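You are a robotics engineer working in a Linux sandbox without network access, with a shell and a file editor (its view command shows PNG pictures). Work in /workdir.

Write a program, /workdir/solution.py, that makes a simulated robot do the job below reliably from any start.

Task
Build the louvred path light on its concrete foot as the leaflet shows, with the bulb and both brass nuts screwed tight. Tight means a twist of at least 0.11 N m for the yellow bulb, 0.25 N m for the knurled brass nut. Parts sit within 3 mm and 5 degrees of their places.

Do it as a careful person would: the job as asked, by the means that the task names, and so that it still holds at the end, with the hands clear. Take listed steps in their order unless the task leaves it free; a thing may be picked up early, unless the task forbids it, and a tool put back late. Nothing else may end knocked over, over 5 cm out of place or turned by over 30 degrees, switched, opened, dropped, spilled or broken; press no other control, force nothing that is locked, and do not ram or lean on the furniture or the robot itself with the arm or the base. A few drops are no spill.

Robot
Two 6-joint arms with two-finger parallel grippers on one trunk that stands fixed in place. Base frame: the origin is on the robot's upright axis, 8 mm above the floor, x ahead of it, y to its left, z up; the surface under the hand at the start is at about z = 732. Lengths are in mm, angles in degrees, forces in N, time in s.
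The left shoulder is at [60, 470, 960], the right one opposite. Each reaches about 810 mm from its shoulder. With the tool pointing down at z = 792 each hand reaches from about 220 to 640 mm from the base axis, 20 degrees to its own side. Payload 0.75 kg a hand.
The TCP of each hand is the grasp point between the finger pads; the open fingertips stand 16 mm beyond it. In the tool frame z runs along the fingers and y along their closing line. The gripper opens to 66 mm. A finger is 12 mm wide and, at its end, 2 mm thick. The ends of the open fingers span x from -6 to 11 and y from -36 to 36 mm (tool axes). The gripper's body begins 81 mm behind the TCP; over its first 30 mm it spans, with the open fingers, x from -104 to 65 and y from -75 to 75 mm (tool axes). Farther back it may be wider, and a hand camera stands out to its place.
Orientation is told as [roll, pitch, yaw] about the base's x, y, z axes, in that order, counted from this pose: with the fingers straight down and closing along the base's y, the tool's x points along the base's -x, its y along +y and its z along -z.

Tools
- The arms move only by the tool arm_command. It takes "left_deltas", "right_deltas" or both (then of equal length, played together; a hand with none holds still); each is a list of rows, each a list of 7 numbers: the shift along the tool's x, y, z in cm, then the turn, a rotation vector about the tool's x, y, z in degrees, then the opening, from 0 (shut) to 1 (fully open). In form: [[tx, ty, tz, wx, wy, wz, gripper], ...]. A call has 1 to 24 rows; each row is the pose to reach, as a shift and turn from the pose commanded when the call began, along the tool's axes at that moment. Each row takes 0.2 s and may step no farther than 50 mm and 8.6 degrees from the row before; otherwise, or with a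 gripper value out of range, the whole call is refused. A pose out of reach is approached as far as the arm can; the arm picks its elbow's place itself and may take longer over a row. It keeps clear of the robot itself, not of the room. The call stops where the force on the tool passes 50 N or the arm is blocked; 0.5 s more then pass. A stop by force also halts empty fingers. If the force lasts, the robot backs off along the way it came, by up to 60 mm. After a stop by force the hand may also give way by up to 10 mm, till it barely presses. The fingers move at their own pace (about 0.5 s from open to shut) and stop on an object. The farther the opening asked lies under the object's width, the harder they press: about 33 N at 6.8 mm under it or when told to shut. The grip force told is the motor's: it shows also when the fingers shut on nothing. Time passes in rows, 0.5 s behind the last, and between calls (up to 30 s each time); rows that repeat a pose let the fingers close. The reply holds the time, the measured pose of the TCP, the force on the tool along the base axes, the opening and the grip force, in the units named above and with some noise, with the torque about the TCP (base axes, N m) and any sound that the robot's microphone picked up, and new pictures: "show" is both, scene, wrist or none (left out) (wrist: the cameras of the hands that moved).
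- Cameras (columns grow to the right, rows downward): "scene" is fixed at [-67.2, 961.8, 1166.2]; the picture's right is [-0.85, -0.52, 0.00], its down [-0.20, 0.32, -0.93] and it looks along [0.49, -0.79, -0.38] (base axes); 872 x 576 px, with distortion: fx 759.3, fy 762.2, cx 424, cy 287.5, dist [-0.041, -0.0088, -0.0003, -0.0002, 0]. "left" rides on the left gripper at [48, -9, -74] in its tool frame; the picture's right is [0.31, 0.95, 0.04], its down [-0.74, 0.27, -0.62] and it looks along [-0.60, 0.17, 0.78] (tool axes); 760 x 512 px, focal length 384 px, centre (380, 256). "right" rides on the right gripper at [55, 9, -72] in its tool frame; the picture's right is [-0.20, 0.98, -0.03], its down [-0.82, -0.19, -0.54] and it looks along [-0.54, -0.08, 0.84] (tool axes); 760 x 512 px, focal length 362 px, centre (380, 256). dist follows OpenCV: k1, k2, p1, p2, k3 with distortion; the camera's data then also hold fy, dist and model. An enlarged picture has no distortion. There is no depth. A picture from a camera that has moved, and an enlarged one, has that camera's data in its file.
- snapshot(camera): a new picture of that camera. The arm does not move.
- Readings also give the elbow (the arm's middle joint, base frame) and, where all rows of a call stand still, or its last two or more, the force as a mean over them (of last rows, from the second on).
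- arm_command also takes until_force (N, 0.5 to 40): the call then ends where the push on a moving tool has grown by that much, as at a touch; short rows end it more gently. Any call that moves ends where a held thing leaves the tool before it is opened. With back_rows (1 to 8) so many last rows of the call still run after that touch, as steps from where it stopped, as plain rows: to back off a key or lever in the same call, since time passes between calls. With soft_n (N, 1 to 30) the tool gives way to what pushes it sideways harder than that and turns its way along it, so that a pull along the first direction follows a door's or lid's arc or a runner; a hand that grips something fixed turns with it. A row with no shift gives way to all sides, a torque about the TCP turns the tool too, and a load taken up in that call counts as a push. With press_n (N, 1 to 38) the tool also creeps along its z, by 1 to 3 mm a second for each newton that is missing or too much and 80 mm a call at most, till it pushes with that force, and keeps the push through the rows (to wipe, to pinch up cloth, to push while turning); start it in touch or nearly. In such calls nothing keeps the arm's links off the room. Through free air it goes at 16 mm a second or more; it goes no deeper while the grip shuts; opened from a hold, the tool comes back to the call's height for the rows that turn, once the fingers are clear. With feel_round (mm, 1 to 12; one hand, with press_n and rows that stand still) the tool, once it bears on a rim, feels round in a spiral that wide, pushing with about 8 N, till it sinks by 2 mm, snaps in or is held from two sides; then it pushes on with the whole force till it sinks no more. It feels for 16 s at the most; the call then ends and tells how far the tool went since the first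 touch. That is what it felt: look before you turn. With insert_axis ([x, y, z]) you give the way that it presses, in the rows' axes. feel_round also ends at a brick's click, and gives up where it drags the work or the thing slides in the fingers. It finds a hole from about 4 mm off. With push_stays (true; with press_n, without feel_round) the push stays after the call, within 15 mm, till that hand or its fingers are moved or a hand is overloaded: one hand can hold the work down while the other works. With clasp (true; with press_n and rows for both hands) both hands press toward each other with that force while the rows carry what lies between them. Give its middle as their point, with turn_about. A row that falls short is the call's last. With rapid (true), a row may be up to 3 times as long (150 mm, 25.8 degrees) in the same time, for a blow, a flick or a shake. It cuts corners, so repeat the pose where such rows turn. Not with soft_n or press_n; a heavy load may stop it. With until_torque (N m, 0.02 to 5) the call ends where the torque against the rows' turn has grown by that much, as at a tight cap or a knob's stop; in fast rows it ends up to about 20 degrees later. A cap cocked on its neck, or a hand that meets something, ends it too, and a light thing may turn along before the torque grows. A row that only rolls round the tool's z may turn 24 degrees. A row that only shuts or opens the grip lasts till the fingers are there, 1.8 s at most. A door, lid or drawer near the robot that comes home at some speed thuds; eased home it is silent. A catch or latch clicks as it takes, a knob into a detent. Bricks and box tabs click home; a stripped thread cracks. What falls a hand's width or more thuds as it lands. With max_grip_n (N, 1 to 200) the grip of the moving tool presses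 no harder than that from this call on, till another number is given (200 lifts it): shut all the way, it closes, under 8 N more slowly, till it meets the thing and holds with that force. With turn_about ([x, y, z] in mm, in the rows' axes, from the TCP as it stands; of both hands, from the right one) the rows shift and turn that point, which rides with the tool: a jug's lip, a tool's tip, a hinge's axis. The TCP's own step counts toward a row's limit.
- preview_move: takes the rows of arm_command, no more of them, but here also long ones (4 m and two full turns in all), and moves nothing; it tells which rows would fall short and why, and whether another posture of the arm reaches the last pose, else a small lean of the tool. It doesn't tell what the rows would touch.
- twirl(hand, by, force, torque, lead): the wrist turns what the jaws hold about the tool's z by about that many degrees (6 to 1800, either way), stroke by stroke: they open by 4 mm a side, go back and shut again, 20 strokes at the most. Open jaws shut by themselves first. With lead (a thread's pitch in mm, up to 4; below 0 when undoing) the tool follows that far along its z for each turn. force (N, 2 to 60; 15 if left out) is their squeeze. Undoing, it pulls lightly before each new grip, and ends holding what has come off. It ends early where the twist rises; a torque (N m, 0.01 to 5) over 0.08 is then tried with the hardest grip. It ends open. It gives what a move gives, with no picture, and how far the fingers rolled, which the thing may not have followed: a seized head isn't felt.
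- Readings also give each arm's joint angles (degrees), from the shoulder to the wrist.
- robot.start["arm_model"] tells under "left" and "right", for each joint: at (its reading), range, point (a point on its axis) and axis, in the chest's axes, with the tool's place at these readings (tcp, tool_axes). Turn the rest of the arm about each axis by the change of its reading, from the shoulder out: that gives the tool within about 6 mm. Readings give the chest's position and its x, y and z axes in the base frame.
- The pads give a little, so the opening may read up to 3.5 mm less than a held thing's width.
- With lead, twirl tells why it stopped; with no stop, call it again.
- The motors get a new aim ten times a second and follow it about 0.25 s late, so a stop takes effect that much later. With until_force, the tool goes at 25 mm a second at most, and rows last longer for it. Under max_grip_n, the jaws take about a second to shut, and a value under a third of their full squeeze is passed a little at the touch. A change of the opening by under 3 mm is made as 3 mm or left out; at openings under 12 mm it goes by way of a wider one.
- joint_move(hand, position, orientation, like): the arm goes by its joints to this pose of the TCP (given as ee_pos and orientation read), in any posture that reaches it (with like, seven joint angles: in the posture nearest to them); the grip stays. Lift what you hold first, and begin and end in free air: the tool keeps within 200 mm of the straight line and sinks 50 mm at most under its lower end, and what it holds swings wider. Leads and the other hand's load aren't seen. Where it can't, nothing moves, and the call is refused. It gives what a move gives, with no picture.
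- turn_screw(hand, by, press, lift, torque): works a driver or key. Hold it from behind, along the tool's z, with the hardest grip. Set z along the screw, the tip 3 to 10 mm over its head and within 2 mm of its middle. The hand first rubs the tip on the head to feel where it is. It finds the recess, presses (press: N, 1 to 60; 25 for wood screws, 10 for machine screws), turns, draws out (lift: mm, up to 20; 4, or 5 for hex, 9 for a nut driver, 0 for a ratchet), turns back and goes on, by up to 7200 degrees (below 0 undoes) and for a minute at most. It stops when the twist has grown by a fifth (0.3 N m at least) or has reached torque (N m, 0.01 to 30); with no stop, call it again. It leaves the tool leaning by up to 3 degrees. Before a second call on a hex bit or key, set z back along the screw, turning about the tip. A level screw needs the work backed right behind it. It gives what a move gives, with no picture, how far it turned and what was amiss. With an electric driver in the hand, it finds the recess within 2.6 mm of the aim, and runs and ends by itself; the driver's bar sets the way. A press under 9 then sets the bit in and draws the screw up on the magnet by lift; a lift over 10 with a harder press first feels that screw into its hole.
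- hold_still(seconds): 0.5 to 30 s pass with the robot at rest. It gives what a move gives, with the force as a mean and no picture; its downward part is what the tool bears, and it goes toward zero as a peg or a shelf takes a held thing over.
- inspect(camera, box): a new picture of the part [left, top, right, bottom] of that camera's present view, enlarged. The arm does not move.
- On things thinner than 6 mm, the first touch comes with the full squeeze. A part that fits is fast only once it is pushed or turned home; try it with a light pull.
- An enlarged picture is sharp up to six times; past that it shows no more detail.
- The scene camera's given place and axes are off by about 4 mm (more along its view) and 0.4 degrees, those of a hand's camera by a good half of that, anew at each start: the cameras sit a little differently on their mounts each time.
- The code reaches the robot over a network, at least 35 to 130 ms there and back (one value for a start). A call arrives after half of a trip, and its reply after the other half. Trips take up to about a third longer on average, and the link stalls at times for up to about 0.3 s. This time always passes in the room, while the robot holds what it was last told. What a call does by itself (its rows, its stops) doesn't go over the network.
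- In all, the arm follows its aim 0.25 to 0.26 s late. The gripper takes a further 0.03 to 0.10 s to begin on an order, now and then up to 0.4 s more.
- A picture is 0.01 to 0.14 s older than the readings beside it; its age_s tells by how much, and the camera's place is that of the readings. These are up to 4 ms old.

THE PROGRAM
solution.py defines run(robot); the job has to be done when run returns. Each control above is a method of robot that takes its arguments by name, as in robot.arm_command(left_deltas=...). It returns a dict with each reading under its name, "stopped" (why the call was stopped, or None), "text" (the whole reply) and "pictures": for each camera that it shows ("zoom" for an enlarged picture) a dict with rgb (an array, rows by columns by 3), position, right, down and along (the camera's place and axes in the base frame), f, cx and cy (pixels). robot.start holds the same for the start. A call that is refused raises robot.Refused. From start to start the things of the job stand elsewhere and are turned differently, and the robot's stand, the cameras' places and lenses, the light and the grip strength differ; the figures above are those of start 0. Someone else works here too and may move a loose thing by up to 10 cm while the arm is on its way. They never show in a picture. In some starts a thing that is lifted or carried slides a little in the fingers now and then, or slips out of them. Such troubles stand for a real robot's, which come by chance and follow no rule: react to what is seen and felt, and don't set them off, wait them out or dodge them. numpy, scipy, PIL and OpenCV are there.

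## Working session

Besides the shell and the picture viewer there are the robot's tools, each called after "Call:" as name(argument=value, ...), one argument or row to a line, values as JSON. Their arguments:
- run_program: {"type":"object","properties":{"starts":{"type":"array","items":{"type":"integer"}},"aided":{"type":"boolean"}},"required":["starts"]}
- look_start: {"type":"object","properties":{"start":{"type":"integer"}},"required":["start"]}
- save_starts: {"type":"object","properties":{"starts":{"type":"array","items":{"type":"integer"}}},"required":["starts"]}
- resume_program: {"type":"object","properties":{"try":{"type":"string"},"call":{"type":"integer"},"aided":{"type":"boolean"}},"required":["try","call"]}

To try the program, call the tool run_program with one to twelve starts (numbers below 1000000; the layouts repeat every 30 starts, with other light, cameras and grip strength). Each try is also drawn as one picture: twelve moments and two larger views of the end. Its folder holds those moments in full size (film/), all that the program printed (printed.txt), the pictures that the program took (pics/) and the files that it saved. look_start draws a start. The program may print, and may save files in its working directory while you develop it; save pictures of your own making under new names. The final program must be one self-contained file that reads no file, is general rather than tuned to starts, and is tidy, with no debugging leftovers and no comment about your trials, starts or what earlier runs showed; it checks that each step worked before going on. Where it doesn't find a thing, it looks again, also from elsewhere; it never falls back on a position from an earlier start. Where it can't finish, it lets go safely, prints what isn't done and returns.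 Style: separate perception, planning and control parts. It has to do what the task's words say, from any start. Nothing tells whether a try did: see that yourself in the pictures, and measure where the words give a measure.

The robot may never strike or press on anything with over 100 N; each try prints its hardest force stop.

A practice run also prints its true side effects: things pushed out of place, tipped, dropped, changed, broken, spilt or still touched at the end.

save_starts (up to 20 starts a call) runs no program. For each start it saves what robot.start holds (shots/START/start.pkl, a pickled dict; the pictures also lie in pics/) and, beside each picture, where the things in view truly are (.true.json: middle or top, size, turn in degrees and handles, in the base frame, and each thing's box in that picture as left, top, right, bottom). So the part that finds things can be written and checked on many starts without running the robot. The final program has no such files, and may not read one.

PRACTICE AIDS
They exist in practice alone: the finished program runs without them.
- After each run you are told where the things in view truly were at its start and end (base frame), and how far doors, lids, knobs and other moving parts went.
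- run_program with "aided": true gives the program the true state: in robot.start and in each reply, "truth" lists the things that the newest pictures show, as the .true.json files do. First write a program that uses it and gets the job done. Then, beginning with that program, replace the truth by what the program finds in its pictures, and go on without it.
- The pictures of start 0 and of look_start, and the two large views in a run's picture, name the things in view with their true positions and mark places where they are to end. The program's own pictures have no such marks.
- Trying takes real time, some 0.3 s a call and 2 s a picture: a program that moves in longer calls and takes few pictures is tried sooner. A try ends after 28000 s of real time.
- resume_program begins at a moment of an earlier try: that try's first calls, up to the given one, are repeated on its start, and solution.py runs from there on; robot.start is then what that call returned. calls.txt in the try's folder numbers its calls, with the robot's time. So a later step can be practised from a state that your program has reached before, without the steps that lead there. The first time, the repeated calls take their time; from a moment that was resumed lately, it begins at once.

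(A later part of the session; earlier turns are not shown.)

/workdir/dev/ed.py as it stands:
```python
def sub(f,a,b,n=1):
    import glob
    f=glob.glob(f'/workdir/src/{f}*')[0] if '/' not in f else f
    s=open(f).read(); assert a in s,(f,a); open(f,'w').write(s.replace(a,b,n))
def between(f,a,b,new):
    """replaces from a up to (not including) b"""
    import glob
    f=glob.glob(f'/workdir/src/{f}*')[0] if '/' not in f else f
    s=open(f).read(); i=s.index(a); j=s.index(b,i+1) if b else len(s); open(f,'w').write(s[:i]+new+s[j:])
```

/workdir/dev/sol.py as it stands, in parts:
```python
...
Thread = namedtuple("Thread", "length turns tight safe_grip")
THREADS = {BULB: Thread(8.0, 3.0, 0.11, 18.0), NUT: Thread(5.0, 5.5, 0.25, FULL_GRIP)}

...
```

Call:
run_program(
  starts=[31,32,33,35,37,38,39],
)

```text
start 31: the program ran to its end; ended at 1420 s after 1226 calls; force stops 0; side effects: none; picture: runs/055_start31/film.png
truly, at the start (base frame, mm): concrete lamp foot middle [520.0, 225.0, 820.0], turned -86.0 degrees; tinted lamp jar middle [585.0, 323.0, 793.0], turned 17.0 degrees; white spacer tube middle [658.0, 154.0, 763.0], turned -37.0 degrees; white spacer tube middle [350.0, 280.0, 763.0], turned 147.0 degrees; green louvre ring middle [346.0, 454.0, 757.0], turned -66.0 degrees; white spacer tube middle [578.0, -115.0, 763.0], turned 126.0 degrees; white spacer tube middle [436.0, -97.0, 763.0], turned -39.0 degrees; green louvre ring middle [545.0, 486.0, 757.0], turned -27.0 degrees; white spacer tube middle [420.0, -149.0, 763.0], turned -47.0 degrees; white spacer tube middle [541.0, 130.0, 763.0], turned -154.0 degrees; black lamp hood middle [593.0, 5.0, 772.0], turned -18.0 degrees; yellow bulb middle [430.0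, 303.0, 766.0], turned -57.0 degrees; knurled brass nut middle [386.0, 103.0, 756.0], turned 163.0 degrees; knurled brass nut middle [488.0, -57.0, 756.0], turned 96.0 degrees; path light board middle [500.0, 203.0, 749.0], turned -82.0 degrees
truly, at the end (base frame, mm): concrete lamp foot middle [424.0, 194.0, 820.0], turned -93.0 degrees; tinted lamp jar middle [424.0, 194.0, 832.0], turned -85.0 degrees; white spacer tube middle [421.0, 150.0, 834.0], turned 39.0 degrees; white spacer tube middle [421.0, 149.0, 802.0], turned 59.0 degrees; green louvre ring middle [424.0, 194.0, 811.0], turned -92.0 degrees; white spacer tube middle [422.0, 149.0, 866.0], turned 123.0 degrees; green louvre ring middle [423.0, 194.0, 843.0], turned 87.0 degrees; black lamp hood middle [424.0, 194.0, 890.0], turned -93.0 degrees; knurled brass nut middle [421.0, 149.0, 891.0], turned -108.0 degrees; knurled brass nut middle [426.0, 239.0, 891.0], turned -57.0 degrees; path light board middle [500.0, 200.0, 749.0], turned -82.0 degrees; black lamp holder middle [587.0, 737.0, 766.0], turned -104.0 degrees
The path light is built; the bulb and both nuts are tight.

start 32: the program ran to its end; ended at 1429 s after 1354 calls; force stops 0; side effects: none; picture: runs/055_start32/film.png
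truly, at the start (base frame, mm): concrete lamp foot middle [502.0, 60.0, 820.0], turned -102.0 degrees; tinted lamp jar middle [640.0, 126.0, 794.0], turned -70.0 degrees; white spacer tube middle [402.0, -204.0, 765.0], turned -14.0 degrees; white spacer tube middle [351.0, -116.0, 765.0], turned -111.0 degrees; green louvre ring middle [435.0, 358.0, 759.0], turned 67.0 degrees; white spacer tube middle [626.0, 26.0, 765.0], turned 39.0 degrees; white spacer tube middle [427.0, -51.0, 765.0], turned 12.0 degrees; green louvre ring middle [645.0, 325.0, 759.0], turned -160.0 degrees; white spacer tube middle [366.0, -46.0, 765.0], turned 7.0 degrees; white spacer tube middle [522.0, -284.0, 746.0], turned 173.0 degrees; black lamp hood middle [595.0, -155.0, 773.0], turned -151.0 degrees; yellow bulb middle [486.0, 189.0, 768.0], turned 12.0 degrees; knurled brass nut middle [347.0, 59.0, 747.0], turned 18.0 degrees; knurled brass nut middle [429.0, -184.0, 758.0], turned 158.0 degrees; path light board middle [509.0, 75.0, 751.0], turned -96.0 degrees
truly, at the end (base frame, mm): concrete lamp foot middle [489.0, 230.0, 820.0], turned -109.0 degrees; tinted lamp jar middle [489.0, 230.0, 832.0], turned -129.0 degrees; white spacer tube middle [504.0, 271.0, 834.0], turned -130.0 degrees; green louvre ring middle [490.0, 230.0, 811.0], turned 71.0 degrees; white spacer tube middle [475.0, 189.0, 803.0], turned 114.0 degrees; white spacer tube middle [504.0, 270.0, 803.0], turned -16.0 degrees; green louvre ring middle [490.0, 231.0, 842.0], turned -109.0 degrees; white spacer tube middle [504.0, 270.0, 865.0], turned -43.0 degrees; black lamp hood middle [490.0, 229.0, 888.0], turned -109.0 degrees; knurled brass nut middle [475.0, 189.0, 890.0], turned -37.0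 degrees; knurled brass nut middle [503.0, 271.0, 890.0], turned -122.0 degrees; black lamp holder middle [711.0, 593.0, 768.0], turned -64.0 degrees
The path light is built; the bulb and both nuts are tight.

start 33: the program ran to its end; ended at 1498 s after 1315 calls; force stops 0; side effects: none; picture: runs/055_start33/film.png
truly, at the start (base frame, mm): concrete lamp foot middle [473.0, 41.0, 823.0], turned -109.0 degrees; tinted lamp jar middle [388.0, 185.0, 798.0], turned -16.0 degrees; white spacer tube middle [435.0, -324.0, 758.0], turned -7.0 degrees; white spacer tube middle [593.0, 36.0, 769.0], turned 124.0 degrees; green louvre ring middle [404.0, 366.0, 759.0], turned -51.0 degrees; white spacer tube middle [242.0, -252.0, 751.0], turned -102.0 degrees; white spacer tube middle [359.0, 106.0, 769.0], turned -44.0 degrees; green louvre ring middle [666.0, 307.0, 759.0], turned 80.0 degrees; white spacer tube middle [327.0, 163.0, 758.0], turned -154.0 degrees; white spacer tube middle [343.0, -33.0, 769.0], turned -83.0 degrees; black lamp hood middle [492.0, -191.0, 777.0], turned 133.0 degrees; yellow bulb middle [345.0, 13.0, 772.0], turned 72.0 degrees; knurled brass nut middle [284.0, -102.0, 751.0], turned 155.0 degrees; knurled brass nut middle [373.0, -234.0, 762.0], turned -112.0 degrees; path light board middle [469.0, 19.0, 755.0], turned -100.0 degrees
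truly, at the end (base frame, mm): concrete lamp foot middle [478.0, 245.0, 823.0], turned -118.0 degrees; tinted lamp jar middle [479.0, 244.0, 835.0], turned -48.0 degrees; white spacer tube middle [459.0, 207.0, 836.0], turned -164.0 degrees; green louvre ring middle [479.0, 244.0, 814.0], turned -117.0 degrees; white spacer tube middle [459.0, 208.0, 867.0], turned -66.0 degrees; green louvre ring middle [479.0, 244.0, 845.0], turned 61.0 degrees; white spacer tube middle [458.0, 208.0, 806.0], turned 128.0 degrees; black lamp hood middle [479.0, 244.0, 889.0], turned -119.0 degrees; knurled brass nut middle [458.0, 207.0, 891.0], turned 29.0 degrees; knurled brass nut middle [499.0, 282.0, 891.0], turned 107.0 degrees; black lamp holder middle [673.0, 536.0, 772.0], turned -63.0 degrees; black lamp holder middle [703.0, 477.0, 772.0], turned -63.0 degrees; four-hole block middle [721.0, 523.0, 753.0], turned -63.0 degrees
The path light is built; the bulb and both nuts are tight.

start 35: the program ran to its end; ended at 1764 s after 1602 calls; force stops 0; side effects: none; picture: runs/055_start35/film.png
truly, at the start (base frame, mm): concrete lamp foot middle [489.0, 163.0, 822.0], turned -77.0 degrees; tinted lamp jar middle [576.0, 294.0, 796.0], turned 45.0 degrees; white spacer tube middle [374.0, -125.0, 754.0], turned 52.0 degrees; white spacer tube middle [667.0, 177.0, 746.0], turned -88.0 degrees; green louvre ring middle [336.0, 431.0, 760.0], turned 135.0 degrees; white spacer tube middle [553.0, -111.0, 765.0], turned 108.0 degrees; white spacer tube middle [378.0, -15.0, 765.0], turned 35.0 degrees; green louvre ring middle [578.0, 495.0, 757.0], turned -129.0 degrees; white spacer tube middle [474.0, 311.0, 765.0], turned -8.0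 degrees; white spacer tube middle [464.0, 28.0, 765.0], turned 112.0 degrees; black lamp hood middle [571.0, 1.0, 774.0], turned 171.0 degrees; yellow bulb middle [341.0, 281.0, 768.0], turned 4.0 degrees; knurled brass nut middle [640.0, -85.0, 759.0], turned 22.0 degrees; knurled brass nut middle [483.0, -135.0, 759.0], turned 109.0 degrees; path light board middle [492.0, 174.0, 751.0], turned -81.0 degrees
truly, at the end (base frame, mm): concrete lamp foot middle [406.0, 184.0, 822.0], turned -77.0 degrees; white spacer tube middle [415.0, 141.0, 836.0], turned -144.0 degrees; green louvre ring middle [405.0, 185.0, 813.0], turned -76.0 degrees; white spacer tube middle [416.0, 141.0, 868.0], turned 126.0 degrees; green louvre ring middle [406.0, 184.0, 845.0], turned -77.0 degrees; white spacer tube middle [417.0, 141.0, 804.0], turned -154.0 degrees; black lamp hood middle [405.0, 185.0, 892.0], turned 103.0 degrees; knurled brass nut middle [416.0, 141.0, 894.0], turned -15.0 degrees; knurled brass nut middle [395.0, 228.0, 894.0], turned -121.0 degrees; black lamp holder middle [520.0, 668.0, 768.0], turned -68.0 degrees; black lamp holder middle [493.0, 732.0, 768.0], turned -68.0 degrees; four-hole block middle [543.0, 715.0, 749.0], turned -68.0 degrees; amber bulb middle [570.0, 764.0, 771.0], turned -68.0 degrees
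The path light is built; the bulb and both nuts are tight.

start 37: the program ran to its end; ended at 1379 s after 1306 calls; force stops 0; side effects: none; picture: runs/055_start37/film.png
truly, at the start (base frame, mm): concrete lamp foot middle [541.0, 142.0, 815.0], turned -85.0 degrees; tinted lamp jar middle [399.0, 71.0, 789.0], turned -133.0 degrees; white spacer tube middle [462.0, -56.0, 758.0], turned -174.0 degrees; white spacer tube middle [390.0, 258.0, 758.0], turned -56.0 degrees; green louvre ring middle [359.0, 410.0, 752.0], turned -47.0 degrees; white spacer tube middle [348.0, 179.0, 739.0], turned -79.0 degrees; white spacer tube middle [633.0, 122.0, 758.0], turned -29.0 degrees; green louvre ring middle [571.0, 437.0, 752.0], turned -133.0 degrees; white spacer tube middle [470.0, -125.0, 758.0], turned 1.0 degrees; white spacer tube middle [414.0, -91.0, 758.0], turned 147.0 degrees; black lamp hood middle [643.0, -101.0, 767.0], turned 52.0 degrees; yellow bulb middle [389.0, 137.0, 758.0], turned 13.0 degrees; knurled brass nut middle [386.0, -43.0, 744.0], turned -51.0 degrees; knurled brass nut middle [530.0, -117.0, 751.0], turned 34.0 degrees; path light board middle [522.0, 149.0, 744.0], turned -81.0 degrees
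truly, at the end (base frame, mm): concrete lamp foot middle [477.0, 293.0, 815.0], turned -84.0 degrees; tinted lamp jar middle [477.0, 294.0, 828.0], turned -127.0 degrees; white spacer tube middle [480.0, 249.0, 797.0], turned 1.0 degrees; green louvre ring middle [477.0, 292.0, 806.0], turned -85.0 degrees; white spacer tube middle [481.0, 249.0, 830.0], turned 74.0 degrees; green louvre ring middle [478.0, 294.0, 838.0], turned -84.0 degrees; white spacer tube middle [481.0, 248.0, 862.0], turned 114.0 degrees; black lamp hood middle [478.0, 293.0, 885.0], turned 96.0 degrees; knurled brass nut middle [472.0, 338.0, 887.0], turned 106.0 degrees
The path light is built; the bulb and both nuts are tight.

start 38: the program ran to its end; ended at 1360 s after 1307 calls; force stops 0; side effects: none; picture: runs/055_start38/film.png
truly, at the start (base frame, mm): concrete lamp foot middle [450.0, 107.0, 817.0], turned -97.0 degrees; tinted lamp jar middle [568.0, 237.0, 790.0], turned 146.0 degrees; white spacer tube middle [295.0, 89.0, 760.0], turned -80.0 degrees; white spacer tube middle [546.0, 9.0, 760.0], turned -34.0 degrees; green louvre ring middle [322.0, 325.0, 754.0], turned -16.0 degrees; white spacer tube middle [326.0, -138.0, 760.0], turned 129.0 degrees; white spacer tube middle [324.0, -209.0, 760.0], turned 159.0 degrees; green louvre ring middle [580.0, 385.0, 751.0], turned -131.0 degrees; white spacer tube middle [563.0, 46.0, 760.0], turned -69.0 degrees; white spacer tube middle [348.0, -73.0, 760.0], turned 145.0 degrees; black lamp hood middle [490.0, -104.0, 769.0], turned -96.0 degrees; yellow bulb middle [557.0, 104.0, 760.0], turned 137.0 degrees; knurled brass nut middle [325.0, -271.0, 742.0], turned 28.0 degrees; knurled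 brass nut middle [421.0, -178.0, 753.0], turned 99.0 degrees; path light board middle [427.0, 89.0, 746.0], turned -87.0 degrees
truly, at the end (base frame, mm): concrete lamp foot middle [395.0, 180.0, 817.0], turned -104.0 degrees; tinted lamp jar middle [395.0, 180.0, 829.0], turned 117.0 degrees; green louvre ring middle [396.0, 181.0, 808.0], turned -103.0 degrees; white spacer tube middle [406.0, 223.0, 863.0], turned 39.0 degrees; green louvre ring middle [396.0, 180.0, 839.0], turned -104.0 degrees; white spacer tube middle [406.0, 223.0, 799.0], turned -145.0 degrees; white spacer tube middle [406.0, 224.0, 831.0], turned 100.0 degrees; black lamp hood middle [396.0, 180.0, 886.0], turned -104.0 degrees; knurled brass nut middle [406.0, 224.0, 888.0], turned 67.0 degrees; knurled brass nut middle [385.0, 137.0, 888.0], turned -61.0 degrees; black lamp holder middle [515.0, 613.0, 763.0], turned -115.0 degrees; amber bulb middle [590.0, 578.0, 766.0], turned -115.0 degrees; black lamp holder middle [545.0, 676.0, 763.0], turned -115.0 degrees; four-hole block middle [565.0, 628.0, 744.0], turned -115.0 degrees; amber bulb middle [619.0, 641.0, 766.0], turned -115.0 degrees
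The path light is built; the bulb and both nuts are tight.

start 39: the program ran to its end; ended at 1306 s after 1270 calls; force stops 0; side effects: none; picture: runs/055_start39/film.png
truly, at the start (base frame, mm): concrete lamp foot middle [417.0, 245.0, 814.0], turned -71.0 degrees; tinted lamp jar middle [410.0, 367.0, 788.0], turned 104.0 degrees; white spacer tube middle [367.0, 60.0, 758.0], turned 3.0 degrees; white spacer tube middle [277.0, 55.0, 747.0], turned 90.0 degrees; green louvre ring middle [263.0, 440.0, 753.0], turned 88.0 degrees; white spacer tube middle [443.0, -121.0, 747.0], turned 136.0 degrees; white spacer tube middle [547.0, 153.0, 758.0], turned -43.0 degrees; green louvre ring middle [527.0, 444.0, 753.0], turned 170.0 degrees; white spacer tube middle [544.0, 272.0, 758.0], turned 78.0 degrees; white spacer tube middle [385.0, -131.0, 740.0], turned -9.0 degrees; black lamp hood middle [560.0, 9.0, 767.0], turned -126.0 degrees; yellow bulb middle [288.0, 247.0, 761.0], turned 113.0 degrees; knurled brass nut middle [261.0, 166.0, 740.0], turned -164.0 degrees; knurled brass nut middle [399.0, -24.0, 752.0], turned 135.0 degrees; path light board middle [417.0, 233.0, 745.0], turned -82.0 degrees
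truly, at the end (base frame, mm): concrete lamp foot middle [398.0, 257.0, 814.0], turned -94.0 degrees; tinted lamp jar middle [398.0, 257.0, 826.0], turned 63.0 degrees; white spacer tube middle [396.0, 213.0, 828.0], turned 63.0 degrees; green louvre ring middle [397.0, 257.0, 836.0], turned 86.0 degrees; white spacer tube middle [396.0, 214.0, 796.0], turned 51.0 degrees; green louvre ring middle [398.0, 257.0, 805.0], turned 86.0 degrees; white spacer tube middle [400.0, 299.0, 796.0], turned 7.0 degrees; white spacer tube middle [395.0, 214.0, 859.0], turned 168.0 degrees; black lamp hood middle [397.0, 257.0, 881.0], turned -94.0 degrees; knurled brass nut middle [400.0, 300.0, 883.0], turned 136.0 degrees; knurled brass nut middle [395.0, 213.0, 883.0], turned 78.0 degrees; path light board middle [416.0, 234.0, 745.0], turned -82.0 degrees; black lamp holder middle [457.0, 764.0, 761.0], turned -101.0 degrees; amber bulb middle [536.0, 749.0, 764.0], turned -101.0 degrees
The path light is built; the bulb and both nuts are tight.
```

```bash
cd /workdir; for s in 31 32 33 35 37 38 39; do echo "== $s"; grep -E "TROUBLE|holes|tight|gone" runs/055_start$s/log.txt | cut -c1-150; done
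```

```text
== 31
245   tight 30 0.00 0.00 0.22 0.45 (-0.4 -0.1 -0.7) 
261 TROUBLE the jar is not where it was
280    gone jar (581.9 322.0 794.5) -0.02
421   holes -5.17 -5.52
525 TROUBLE the fingers did not get round the ring
549   holes -7.39 -7.31
679   holes -8.69 -9.39
920   tight? 30 0.24 14 0.23 0.24 0.22 0.21 0.25 0.27 (-0.9 1.1 -0.9) 
968   tight? 45 0.34 26 0.26 0.21 0.26 0.34 0.34 0.34 0.33 0.26 0.27 0.31 (-3.0 0.7 -4.7) 
1213   tight? 30 0.33 15 0.28 0.27 0.25 0.31 0.31 0.38 0.28 (-0.9 0.7 -1.3) 
== 32
476   holes -7.06 -7.15
581   holes -4.90 -4.96
764   holes -8.56 -8.47
1040   tight 30 0.16 0.15 0.21 0.18 0.23 0.29 0.30 0.35 0.33 0.37 0.37 0.41 (-1.9 -0.3 -0.4) 
1252   tight? 30 0.00 3 0.00 0.00 0.08 (-0.3 0.2 -1.4) 
1341   tight 30 0.15 0.19 0.19 0.16 0.21 0.23 0.24 0.27 0.30 0.33 0.36 0.42 (0.2 0.1 -1.2) 
== 33
63 TROUBLE the bulb has moved
92 TROUBLE the bulb has moved
321   tight 30 0.00 0.00 0.11 0.05 0.06 0.05 0.05 0.25 0.53 (0.2 0.4 -1.6) 
468   holes -6.78 -6.98
574   holes -7.73 -7.36
760   holes -8.62 -8.50
895   tight? 30 0.02 23 0.00 0.00 0.09 -0.04 -0.02 -0.01 -0.02 -0.02 0.01 -0.00 (-0.3 0.0 -1.7) 
1019   tight? 30 0.34 24 0.33 0.34 0.34 0.33 0.32 0.37 0.32 0.29 0.30 0.27 (1.9 2.6 -0.3) 
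1302   tight 30 0.23 0.23 0.23 0.21 0.25 0.27 0.25 0.33 0.28 0.36 0.37 0.41 (0.3 0.0 -0.5) 
== 35
481 TROUBLE the ring did not go onto its seat
525   holes -6.48 -6.81
613 TROUBLE the ring is not where it was
632    gone ring (577.3 494.5 756.6) 0.03
660   holes -7.79 -7.92
793   holes -8.57 -8.61
1133   tight? 30 0.30 40 0.22 0.20 0.24 0.33 0.28 0.28 0.29 0.22 0.24 0.27 (-1.4 -0.4 -2.4) 
1164   tight 45 0.00 0.00 -0.12 0.11 0.24 0.27 0.31 0.35 0.38 0.39 (0.2 0.3 -2.9) 
1232 TROUBLE the nut did not go onto its seat
1279 TROUBLE the nut did not go onto its seat
1589   tight? 30 0.33 23 0.28 0.29 0.29 0.32 0.33 0.35 0.29 0.33 0.28 0.29 (2.2 2.2 -0.9) 
== 37
96 TROUBLE the bulb slid in the fingers
295   tight 30 0.09 0.06 0.13 0.06 0.06 0.12 0.11 0.08 0.09 0.07 0.07 0.32 (1.2 1.3 -0.1) 
443   holes -6.40 -6.06
553   holes -7.14 -6.90
706 TROUBLE the hood slid in the fingers
718   holes -9.26 -9.13
984   tight 30 0.25 0.28 0.31 0.29 0.32 0.28 0.28 0.30 0.32 0.38 0.40 0.39 (1.4 2.1 0.5) 
1293   tight 30 0.19 0.25 0.28 0.29 0.29 0.29 0.28 0.29 0.32 0.37 0.39 0.42 (0.3 1.6 0.2) 
== 38
49 TROUBLE the bulb has moved
88 TROUBLE the fingers did not get round the bulb
302   tight 30 0.00 0.00 0.13 0.16 0.31 (0.2 -0.0 -0.6) 
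450   holes -5.88 -5.97
562   holes -8.86 -7.85
692   holes -7.86 -7.97
980   tight 30 0.19 0.21 0.25 0.26 0.28 0.30 0.35 0.34 0.34 0.39 0.37 0.43 (-0.2 0.7 -1.1) 
1294   tight 30 0.10 0.14 0.18 0.16 0.23 0.21 0.25 0.24 0.31 0.36 0.36 0.42 (-2.0 0.4 -2.1) 
== 39
252   tight 30 0.00 0.00 0.30 0.50 (0.2 1.2 -0.6) 
400   holes -6.77 -6.86
504   holes -8.33 -8.67
637   holes -10.02 -9.60
906   tight? 30 0.27 15 0.20 0.26 0.23 0.25 0.29 0.26 0.23 0.23 0.21 0.23 (0.1 0.0 -0.8) 
939   tight 45 0.00 0.00 0.02 0.24 0.30 0.35 0.37 0.33 0.41 0.46 (0.3 -0.3 -1.7) 
1219   tight? 30 0.27 25 0.18 0.20 0.25 0.27 0.27 0.27 (0.4 1.4 -2.3) 
1257   tight 45 0.11 0.22 0.08 0.09 0.15 0.16 0.25 0.18 0.30 0.35 0.39 0.38 (-1.8 3.5 -2.1) 
```

View /workdir/runs/055_start35/film.png

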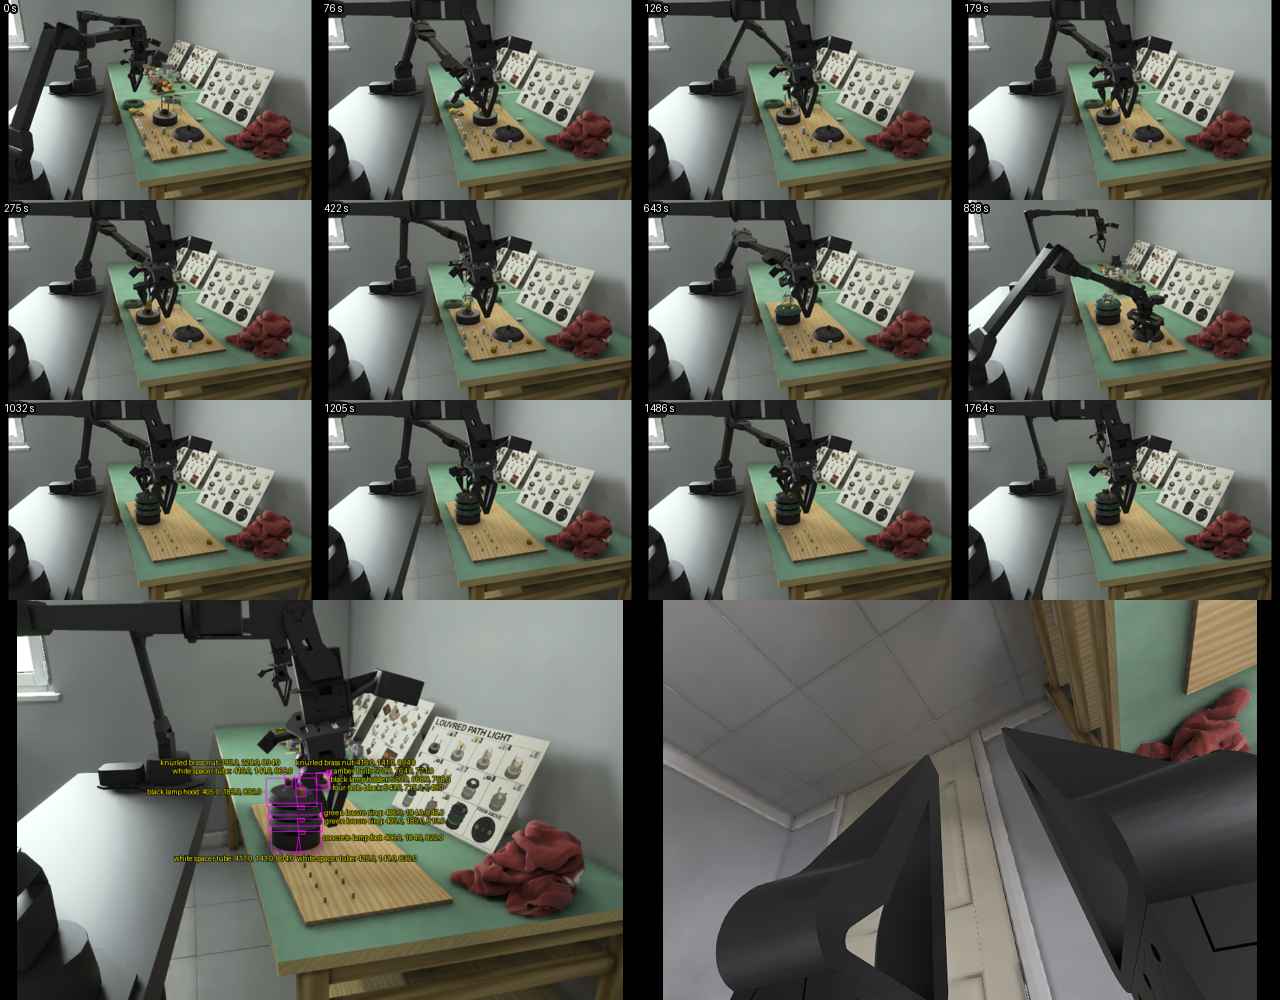

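```bash
cd /workdir; dev/lr 055_35 455 482; echo; dev/lr 055_35 1165 1330; echo; dev/lr 055_31 510 526; dev/lr 055_38 70 89
```

```text
457 foot (0.2 -0.1 -0.4) (-0.2 0.1 -0.6) 0.63 0.56 0.61 #36 #37
457 take ring (335.3 431.8 759.9) 0.57 left True
460 look ring (-0.4 -0.1 0.1) 0.14 0.84 #38
465 closed in (0.0 0.4 -0.4)
466 grasped w 39.4 32.8
468 lifted (-0.9 -1.2 0.6)
469 load ring (0.6 0.2 -2.0) (0.0 -0.3 0.0) 0.72 #39
472 load ring (0.1 0.0 -0.1) (0.0 -0.1 0.0) 0.70 #40
473 at 136.00 (-0.5 -0.0 -0.0) 2.80
474 at 131.00 (-0.4 0.6 0.0) 4.10
475 load ring (-0.0 0.0 0.0) (0.0 0.0 -0.0) 0.72 #41
476 at 127.00 (0.6 0.1 0.5) 4.10
477 at 124.00 (1.1 -0.2 -0.5) 3.80
478 at 121.00 (0.9 0.3 -3.4) 8.00
479 at 117.00 (0.6 1.8 -6.2) 12.10
479 reached 122.97 118.00
481 TROUBLE the ring did not go onto its seat

1175 foot (-0.2 0.4 0.1) (-0.0 0.1 0.3) 0.60 0.50 0.61 #119 #120
1176 seat nut (0.3 -0.6 0.9) 0.47 0.74 #121
1176 MARK nut t 1314.60
1176 take nut (637.4 -85.8 758.8) 5.04 right False
1179 look nut (0.3 -2.6 0.1) 0.36 0.69 #122
1184 closed in (1.3 0.6 0.4)
1185 grasped w 20.6 32.8
1187 lifted (-0.2 -0.6 -2.2)
1188 load nut (2.5 0.1 -0.4) (0.2 3.3 0.5) 0.69 #123
1190 load nut (0.5 0.1 -0.4) (0.1 1.4 0.4) 0.74 #124
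1197 closed in (-2.0 -1.9 1.9)
1203 look nut (0.0 -0.7 0.1) 0.28 0.74 #125
1203 take nut (393.9 7.6 758.9) 0.58 left True
1206 look nut (-0.4 0.6 0.1) 0.30 0.59 #126
1213 closed in (1.0 -0.6 1.1)
1214 grasped w 21.1 32.7
1216 lifted (0.3 0.6 -0.5)
1217 load nut (1.5 -0.2 0.2) (-0.3 0.3 0.2) 0.69 #127
1219 load nut (-0.2 -0.1 0.2) (0.0 0.1 -0.0) 0.71 #128
1224 rod 12 (2.8 -0.2 0.3) 0.77 #129 #130
1225 at 150.00 (-0.7 0.2 -0.7) 0.90
1226 at 145.00 (0.2 -1.8 0.8) 4.10
1227 load nut (0.3 -0.0 -0.5) (-0.1 0.1 0.1) 0.71 #131
1228 at 141.00 (0.7 -0.4 0.8) 3.80
1229 at 138.00 (0.4 -0.4 -0.6) 9.00
1230 at 133.50 (-0.5 0.4 -5.2) 16.70
1230 reached 138.53 134.50
1232 TROUBLE the nut did not go onto its seat
1235 load nut (0.3 0.0 0.1) (0.0 -0.1 -0.0) 0.75 #132
1242 closed in (0.8 -2.8 1.4)
1248 look nut (3.0 -0.6 0.1) 0.15 0.61 #133
1248 station (0.0 0.0 0.0) []
1252 foot (-0.2 -0.4 -0.1) (0.2 0.2 0.6) 0.59 0.49 0.66 #134 #135
1252 take nut (494.0 399.2 759.0) 0.36 left True
1254 look nut (0.0 -0.4 0.1) 0.09 0.63 #136
1259 closed in (0.1 0.2 -0.2)
1260 grasped w 20.9 33.1
1262 lifted (-0.4 -0.9 -0.3)
1263 load nut (0.3 -0.1 -1.0) (-0.1 0.9 0.0) 0.69 #137
1266 load nut (0.2 -0.1 -0.3) (-0.2 -0.3 0.0) 0.63 #138
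1271 rod 11 (1.8 0.3 0.6) 0.75 #139 #140
1272 at 150.00 (-0.3 -0.4 0.2) -1.90
1273 at 145.00 (-0.5 0.0 0.2) 3.10
1274 load nut (0.2 -0.2 -0.5) (-0.2 -0.5 0.0) 0.65 #141
1275 at 141.00 (0.4 -0.4 2.1) -0.60
1276 at 138.00 (0.3 -0.4 -1.0) 6.10
1277 at 133.50 (-0.4 0.0 -5.4) 16.80
1277 reached 138.75 134.50
1279 TROUBLE the nut did not go onto its seat
1282 load nut (-0.2 -0.1 0.1) (-0.1 0.4 0.0) 0.75 #142
1288 closed in (0.4 0.2 1.7)
1294 look nut (0.8 -0.5 0.2) 0.05 0.65 #143
1294 station (0.0 0.0 0.0) []
1298 foot (-0.6 -0.5 0.1) (-0.0 0.0 0.3) 0.59 0.48 0.68 #144 #145
1298 take nut (442.6 403.8 759.0) 0.48 left True
1300 look nut (0.0 -0.2 0.1) 0.16 0.72 #146
1305 closed in (0.3 -0.1 -0.5)
1306 grasped w 20.9 32.9
1308 lifted (-1.1 0.6 0.2)
1309 load nut (0.2 -0.1 -1.0) (-0.1 -0.3 0.1) 0.72 #147
1312 load nut (0.1 -0.1 -0.3) (-0.1 0.1 0.0) 0.70 #148
1317 rod 12 (2.0 0.2 1.0) 0.76 #149 #150
1318 at 150.00 (-0.5 1.4 0.6) 1.00
1319 at 145.00 (0.4 0.3 1.4) 3.60
1320 load nut (0.1 -0.1 -0.3) (-0.1 -0.1 0.0) 0.72 #151
1321 at 141.00 (0.8 -0.6 0.2) 4.40
1322 at 138.00 (0.2 -0.6 -0.8) 3.50
1323 at 133.50 (-0.1 -0.1 -4.3) 14.60
1323 reached 137.64 134.50
1327 MARK screw
1328 seat nut (1.0 0.7 1.2) 0.38 0.69 #152

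512 foot (0.1 -0.1 -0.2) (0.1 -0.1 0.3) 0.61 0.47 0.67 #65 #66
512 take ring (541.9 485.1 758.2) 0.49 left True
514 look ring (-0.1 -2.9 0.2) 0.20 0.81 #67
521 closed in (3.5 1.3 3.7)
525 TROUBLE the fingers did not get round the ring
525 take ring (541.8 482.2 758.5) 0.99 left True
75 look bulb (-1.2 -8.3 -2.0) 17.89 0.77 #9
75 take bulb (450.8 340.7 760.0) 1.39 left True
77 look bulb (-0.6 -0.1 0.0) 0.84 0.81 #10
84 closed in (1.1 -4.1 -0.5)
88 TROUBLE the fingers did not get round the bulb
88 take bulb (450.2 340.5 760.1) 2.09 left True
```

```bash
cd /workdir; for f in runs/0{42,48,50,51,53,55}*/log.txt; do awk '/ load /{n=$3} / rod /{r=$4" "$5" "$6} / at /{F=$NF} /reached/{if(n=="nut") {printf "%s F%s rod%s", $3,F,r; w=1}} / seat nut/{if(w) printf " seat %s %s %s; ",$4,$5,$6; w=0} /TROUBLE/{if(w) printf " T; "; w=0}' $f; echo; done | grep .; echo; for f in runs/0{42,48,50,51,53,55}*/log.txt; do awk '/ load /{n=$3} /reached/{if(n=="bulb"||n=="jar") printf "%s %.1f; ", n,$3-$4}' $f; done; dev/sn 055_35 129-131 139-141 149-152
```

```text
138.10 F8.70 rod(0.3 -0.0 -0.1) seat (-0.2 0.4 -0.7); 
135.87 F8.40 rod(1.3 -0.4 -0.2) seat (1.8 0.3 0.1); 136.98 F7.80 rod(-0.5 -0.2 -0.1) seat (-0.6 -0.1 0.4); 
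136.37 F14.70 rod(0.5 -0.1 0.6) seat (-0.3 -0.2 1.1); 
136.33 F11.70 rod(0.6 -0.2 0.1) seat (-0.4 -0.9 0.4); 136.37 F14.70 rod(0.4 0.1 -0.4) seat (0.3 1.1 0.3); 
137.06 F9.10 rod(0.5 0.1 -0.1) seat (0.2 0.6 -0.1); 
135.53 F9.00 rod(0.1 0.1 0.2) seat (0.0 0.0 0.1); 135.96 F7.10 rod(0.2 0.7 0.1) seat (-0.1 0.1 0.4); 
137.86 F9.60 rod(0.3 -0.4 0.4) seat (-0.6 -0.8 1.7); 136.35 F10.80 rod(-2.1 1.5 -0.1) seat (-0.6 0.2 0.5); 
137.63 F18.10 rod(0.2 -0.6 0.0) seat (-0.3 -0.2 -0.2); 136.82 F12.50 rod(0.4 -0.0 0.2) seat (0.6 0.1 -0.0); 
138.34 F14.80 rod(0.1 -0.0 -0.7) seat (-0.7 -0.2 0.7); 137.56 F9.90 rod(0.2 1.9 -0.5) seat (-0.8 0.9 0.7); 
136.43 F7.80 rod(0.5 0.1 0.0) seat (-0.3 0.0 0.0); 137.70 F14.70 rod(-0.2 1.0 0.8) seat (0.2 1.2 0.3); 
136.40 F16.90 rod(-0.7 -0.8 0.3) seat (-1.0 0.0 0.1); 137.42 F9.20 rod(3.8 1.3 -0.2) seat (2.7 0.5 1.4); 
137.23 F16.50 rod(0.7 -0.3 -0.7) seat (-0.6 -1.0 1.3); 138.10 F12.40 rod(-1.2 0.5 -1.1) seat (0.2 1.2 0.4); 
136.11 F9.50 rod(-0.8 -0.8 0.2) seat (-1.2 0.3 0.8); 136.52 F9.40 rod(3.0 -0.2 -0.1) seat (1.6 1.3 1.2); 
137.26 F12.00 rod(3.3 -0.6 -0.5) seat (2.7 -0.9 2.5); 136.79 F16.90 rod(-0.8 0.1 0.5) seat (-0.2 0.5 -0.0); 
136.77 F14.00 rod(-0.2 -0.7 0.5) seat (-0.8 -0.0 1.3); 138.40 F10.70 rod(-1.2 0.5 -0.0) seat (0.3 1.2 -0.2); 
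137.50 F9.50 rod(-0.1 0.6 0.9) seat (-0.3 0.4 1.1); 135.92 F14.70 rod(-1.9 -0.5 0.7) seat (-1.2 0.1 -0.1); 
137.48 F16.60 rod(0.5 -0.3 1.2) seat (0.1 0.2 0.6); 137.74 F10.60 rod(-1.5 0.7 0.2) seat (-1.4 1.3 -0.0); 
135.91 F6.00 rod(0.0 -1.1 1.2) seat (-0.6 -0.2 1.3); 136.09 F11.00 rod(-1.8 1.4 0.7) seat (-2.1 2.0 0.3); 
137.91 F17.30 rod(0.4 0.6 0.7) seat (0.4 1.4 0.4); 138.53 F16.70 rod(2.8 -0.2 0.3) T; 138.75 F16.80 rod(1.8 0.3 0.6) T; 137.64 F14.60 rod(2.0 0.2 1.0) seat (1.0 0.7 1.2); 
136.86 F13.60 rod(0.2 -0.2 0.1) seat (-0.3 0.1 0.9); 137.63 F17.40 rod(-2.3 0.2 -1.4) seat (-1.4 1.2 0.8); 
137.89 F15.30 rod(1.3 -0.3 -0.6) seat (-0.1 0.0 1.1); 137.21 F18.70 rod(-1.0 0.5 0.5) seat (-1.8 2.2 0.7); 
137.32 F14.40 rod(-0.0 -0.2 -0.2) seat (-0.2 0.2 -0.7); 136.50 F12.20 rod(1.1 -0.7 -0.1) seat (0.7 0.3 0.4); 

bulb 1.0; jar -0.3; bulb 0.3; jar 0.4; bulb 1.9; jar -1.0; bulb 1.2; jar 0.6; bulb 0.4; jar 1.4; bulb 1.9; jar 0.2; bulb -0.4; jar 0.5; bulb -0.6; bulb 0.4; jar 0.2; bulb 3.2; bulb 1.0; jar 0.4; bulb -0.4; jar 1.0; bulb 1.8; jar -0.2; bulb -0.8; jar 0.5; bulb 1.3; bulb 0.4; jar -1.2; bulb 1.5; jar 0.5; bulb 0.0; bulb -0.5; jar 0.3; bulb 0.8; jar -0.1; bulb -0.3; jar 0.1; bulb 1.6; jar -0.5; bulb 0.9; jar 1.1; bulb 1.7; jar 1.0; bulb -0.5; jar -1.7; bulb -0.2; jar -0.6; bulb 0.8; jar -1.6; 
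```

```bash
cd /workdir/dev; python3 - <<'E'
from ed import *
sub('a_shapes','NUT: Thread(5.0, 5.5,','NUT: Thread(6.0, 6.0,')
E
cd ..; dev/use
```

```text
(no output)
```

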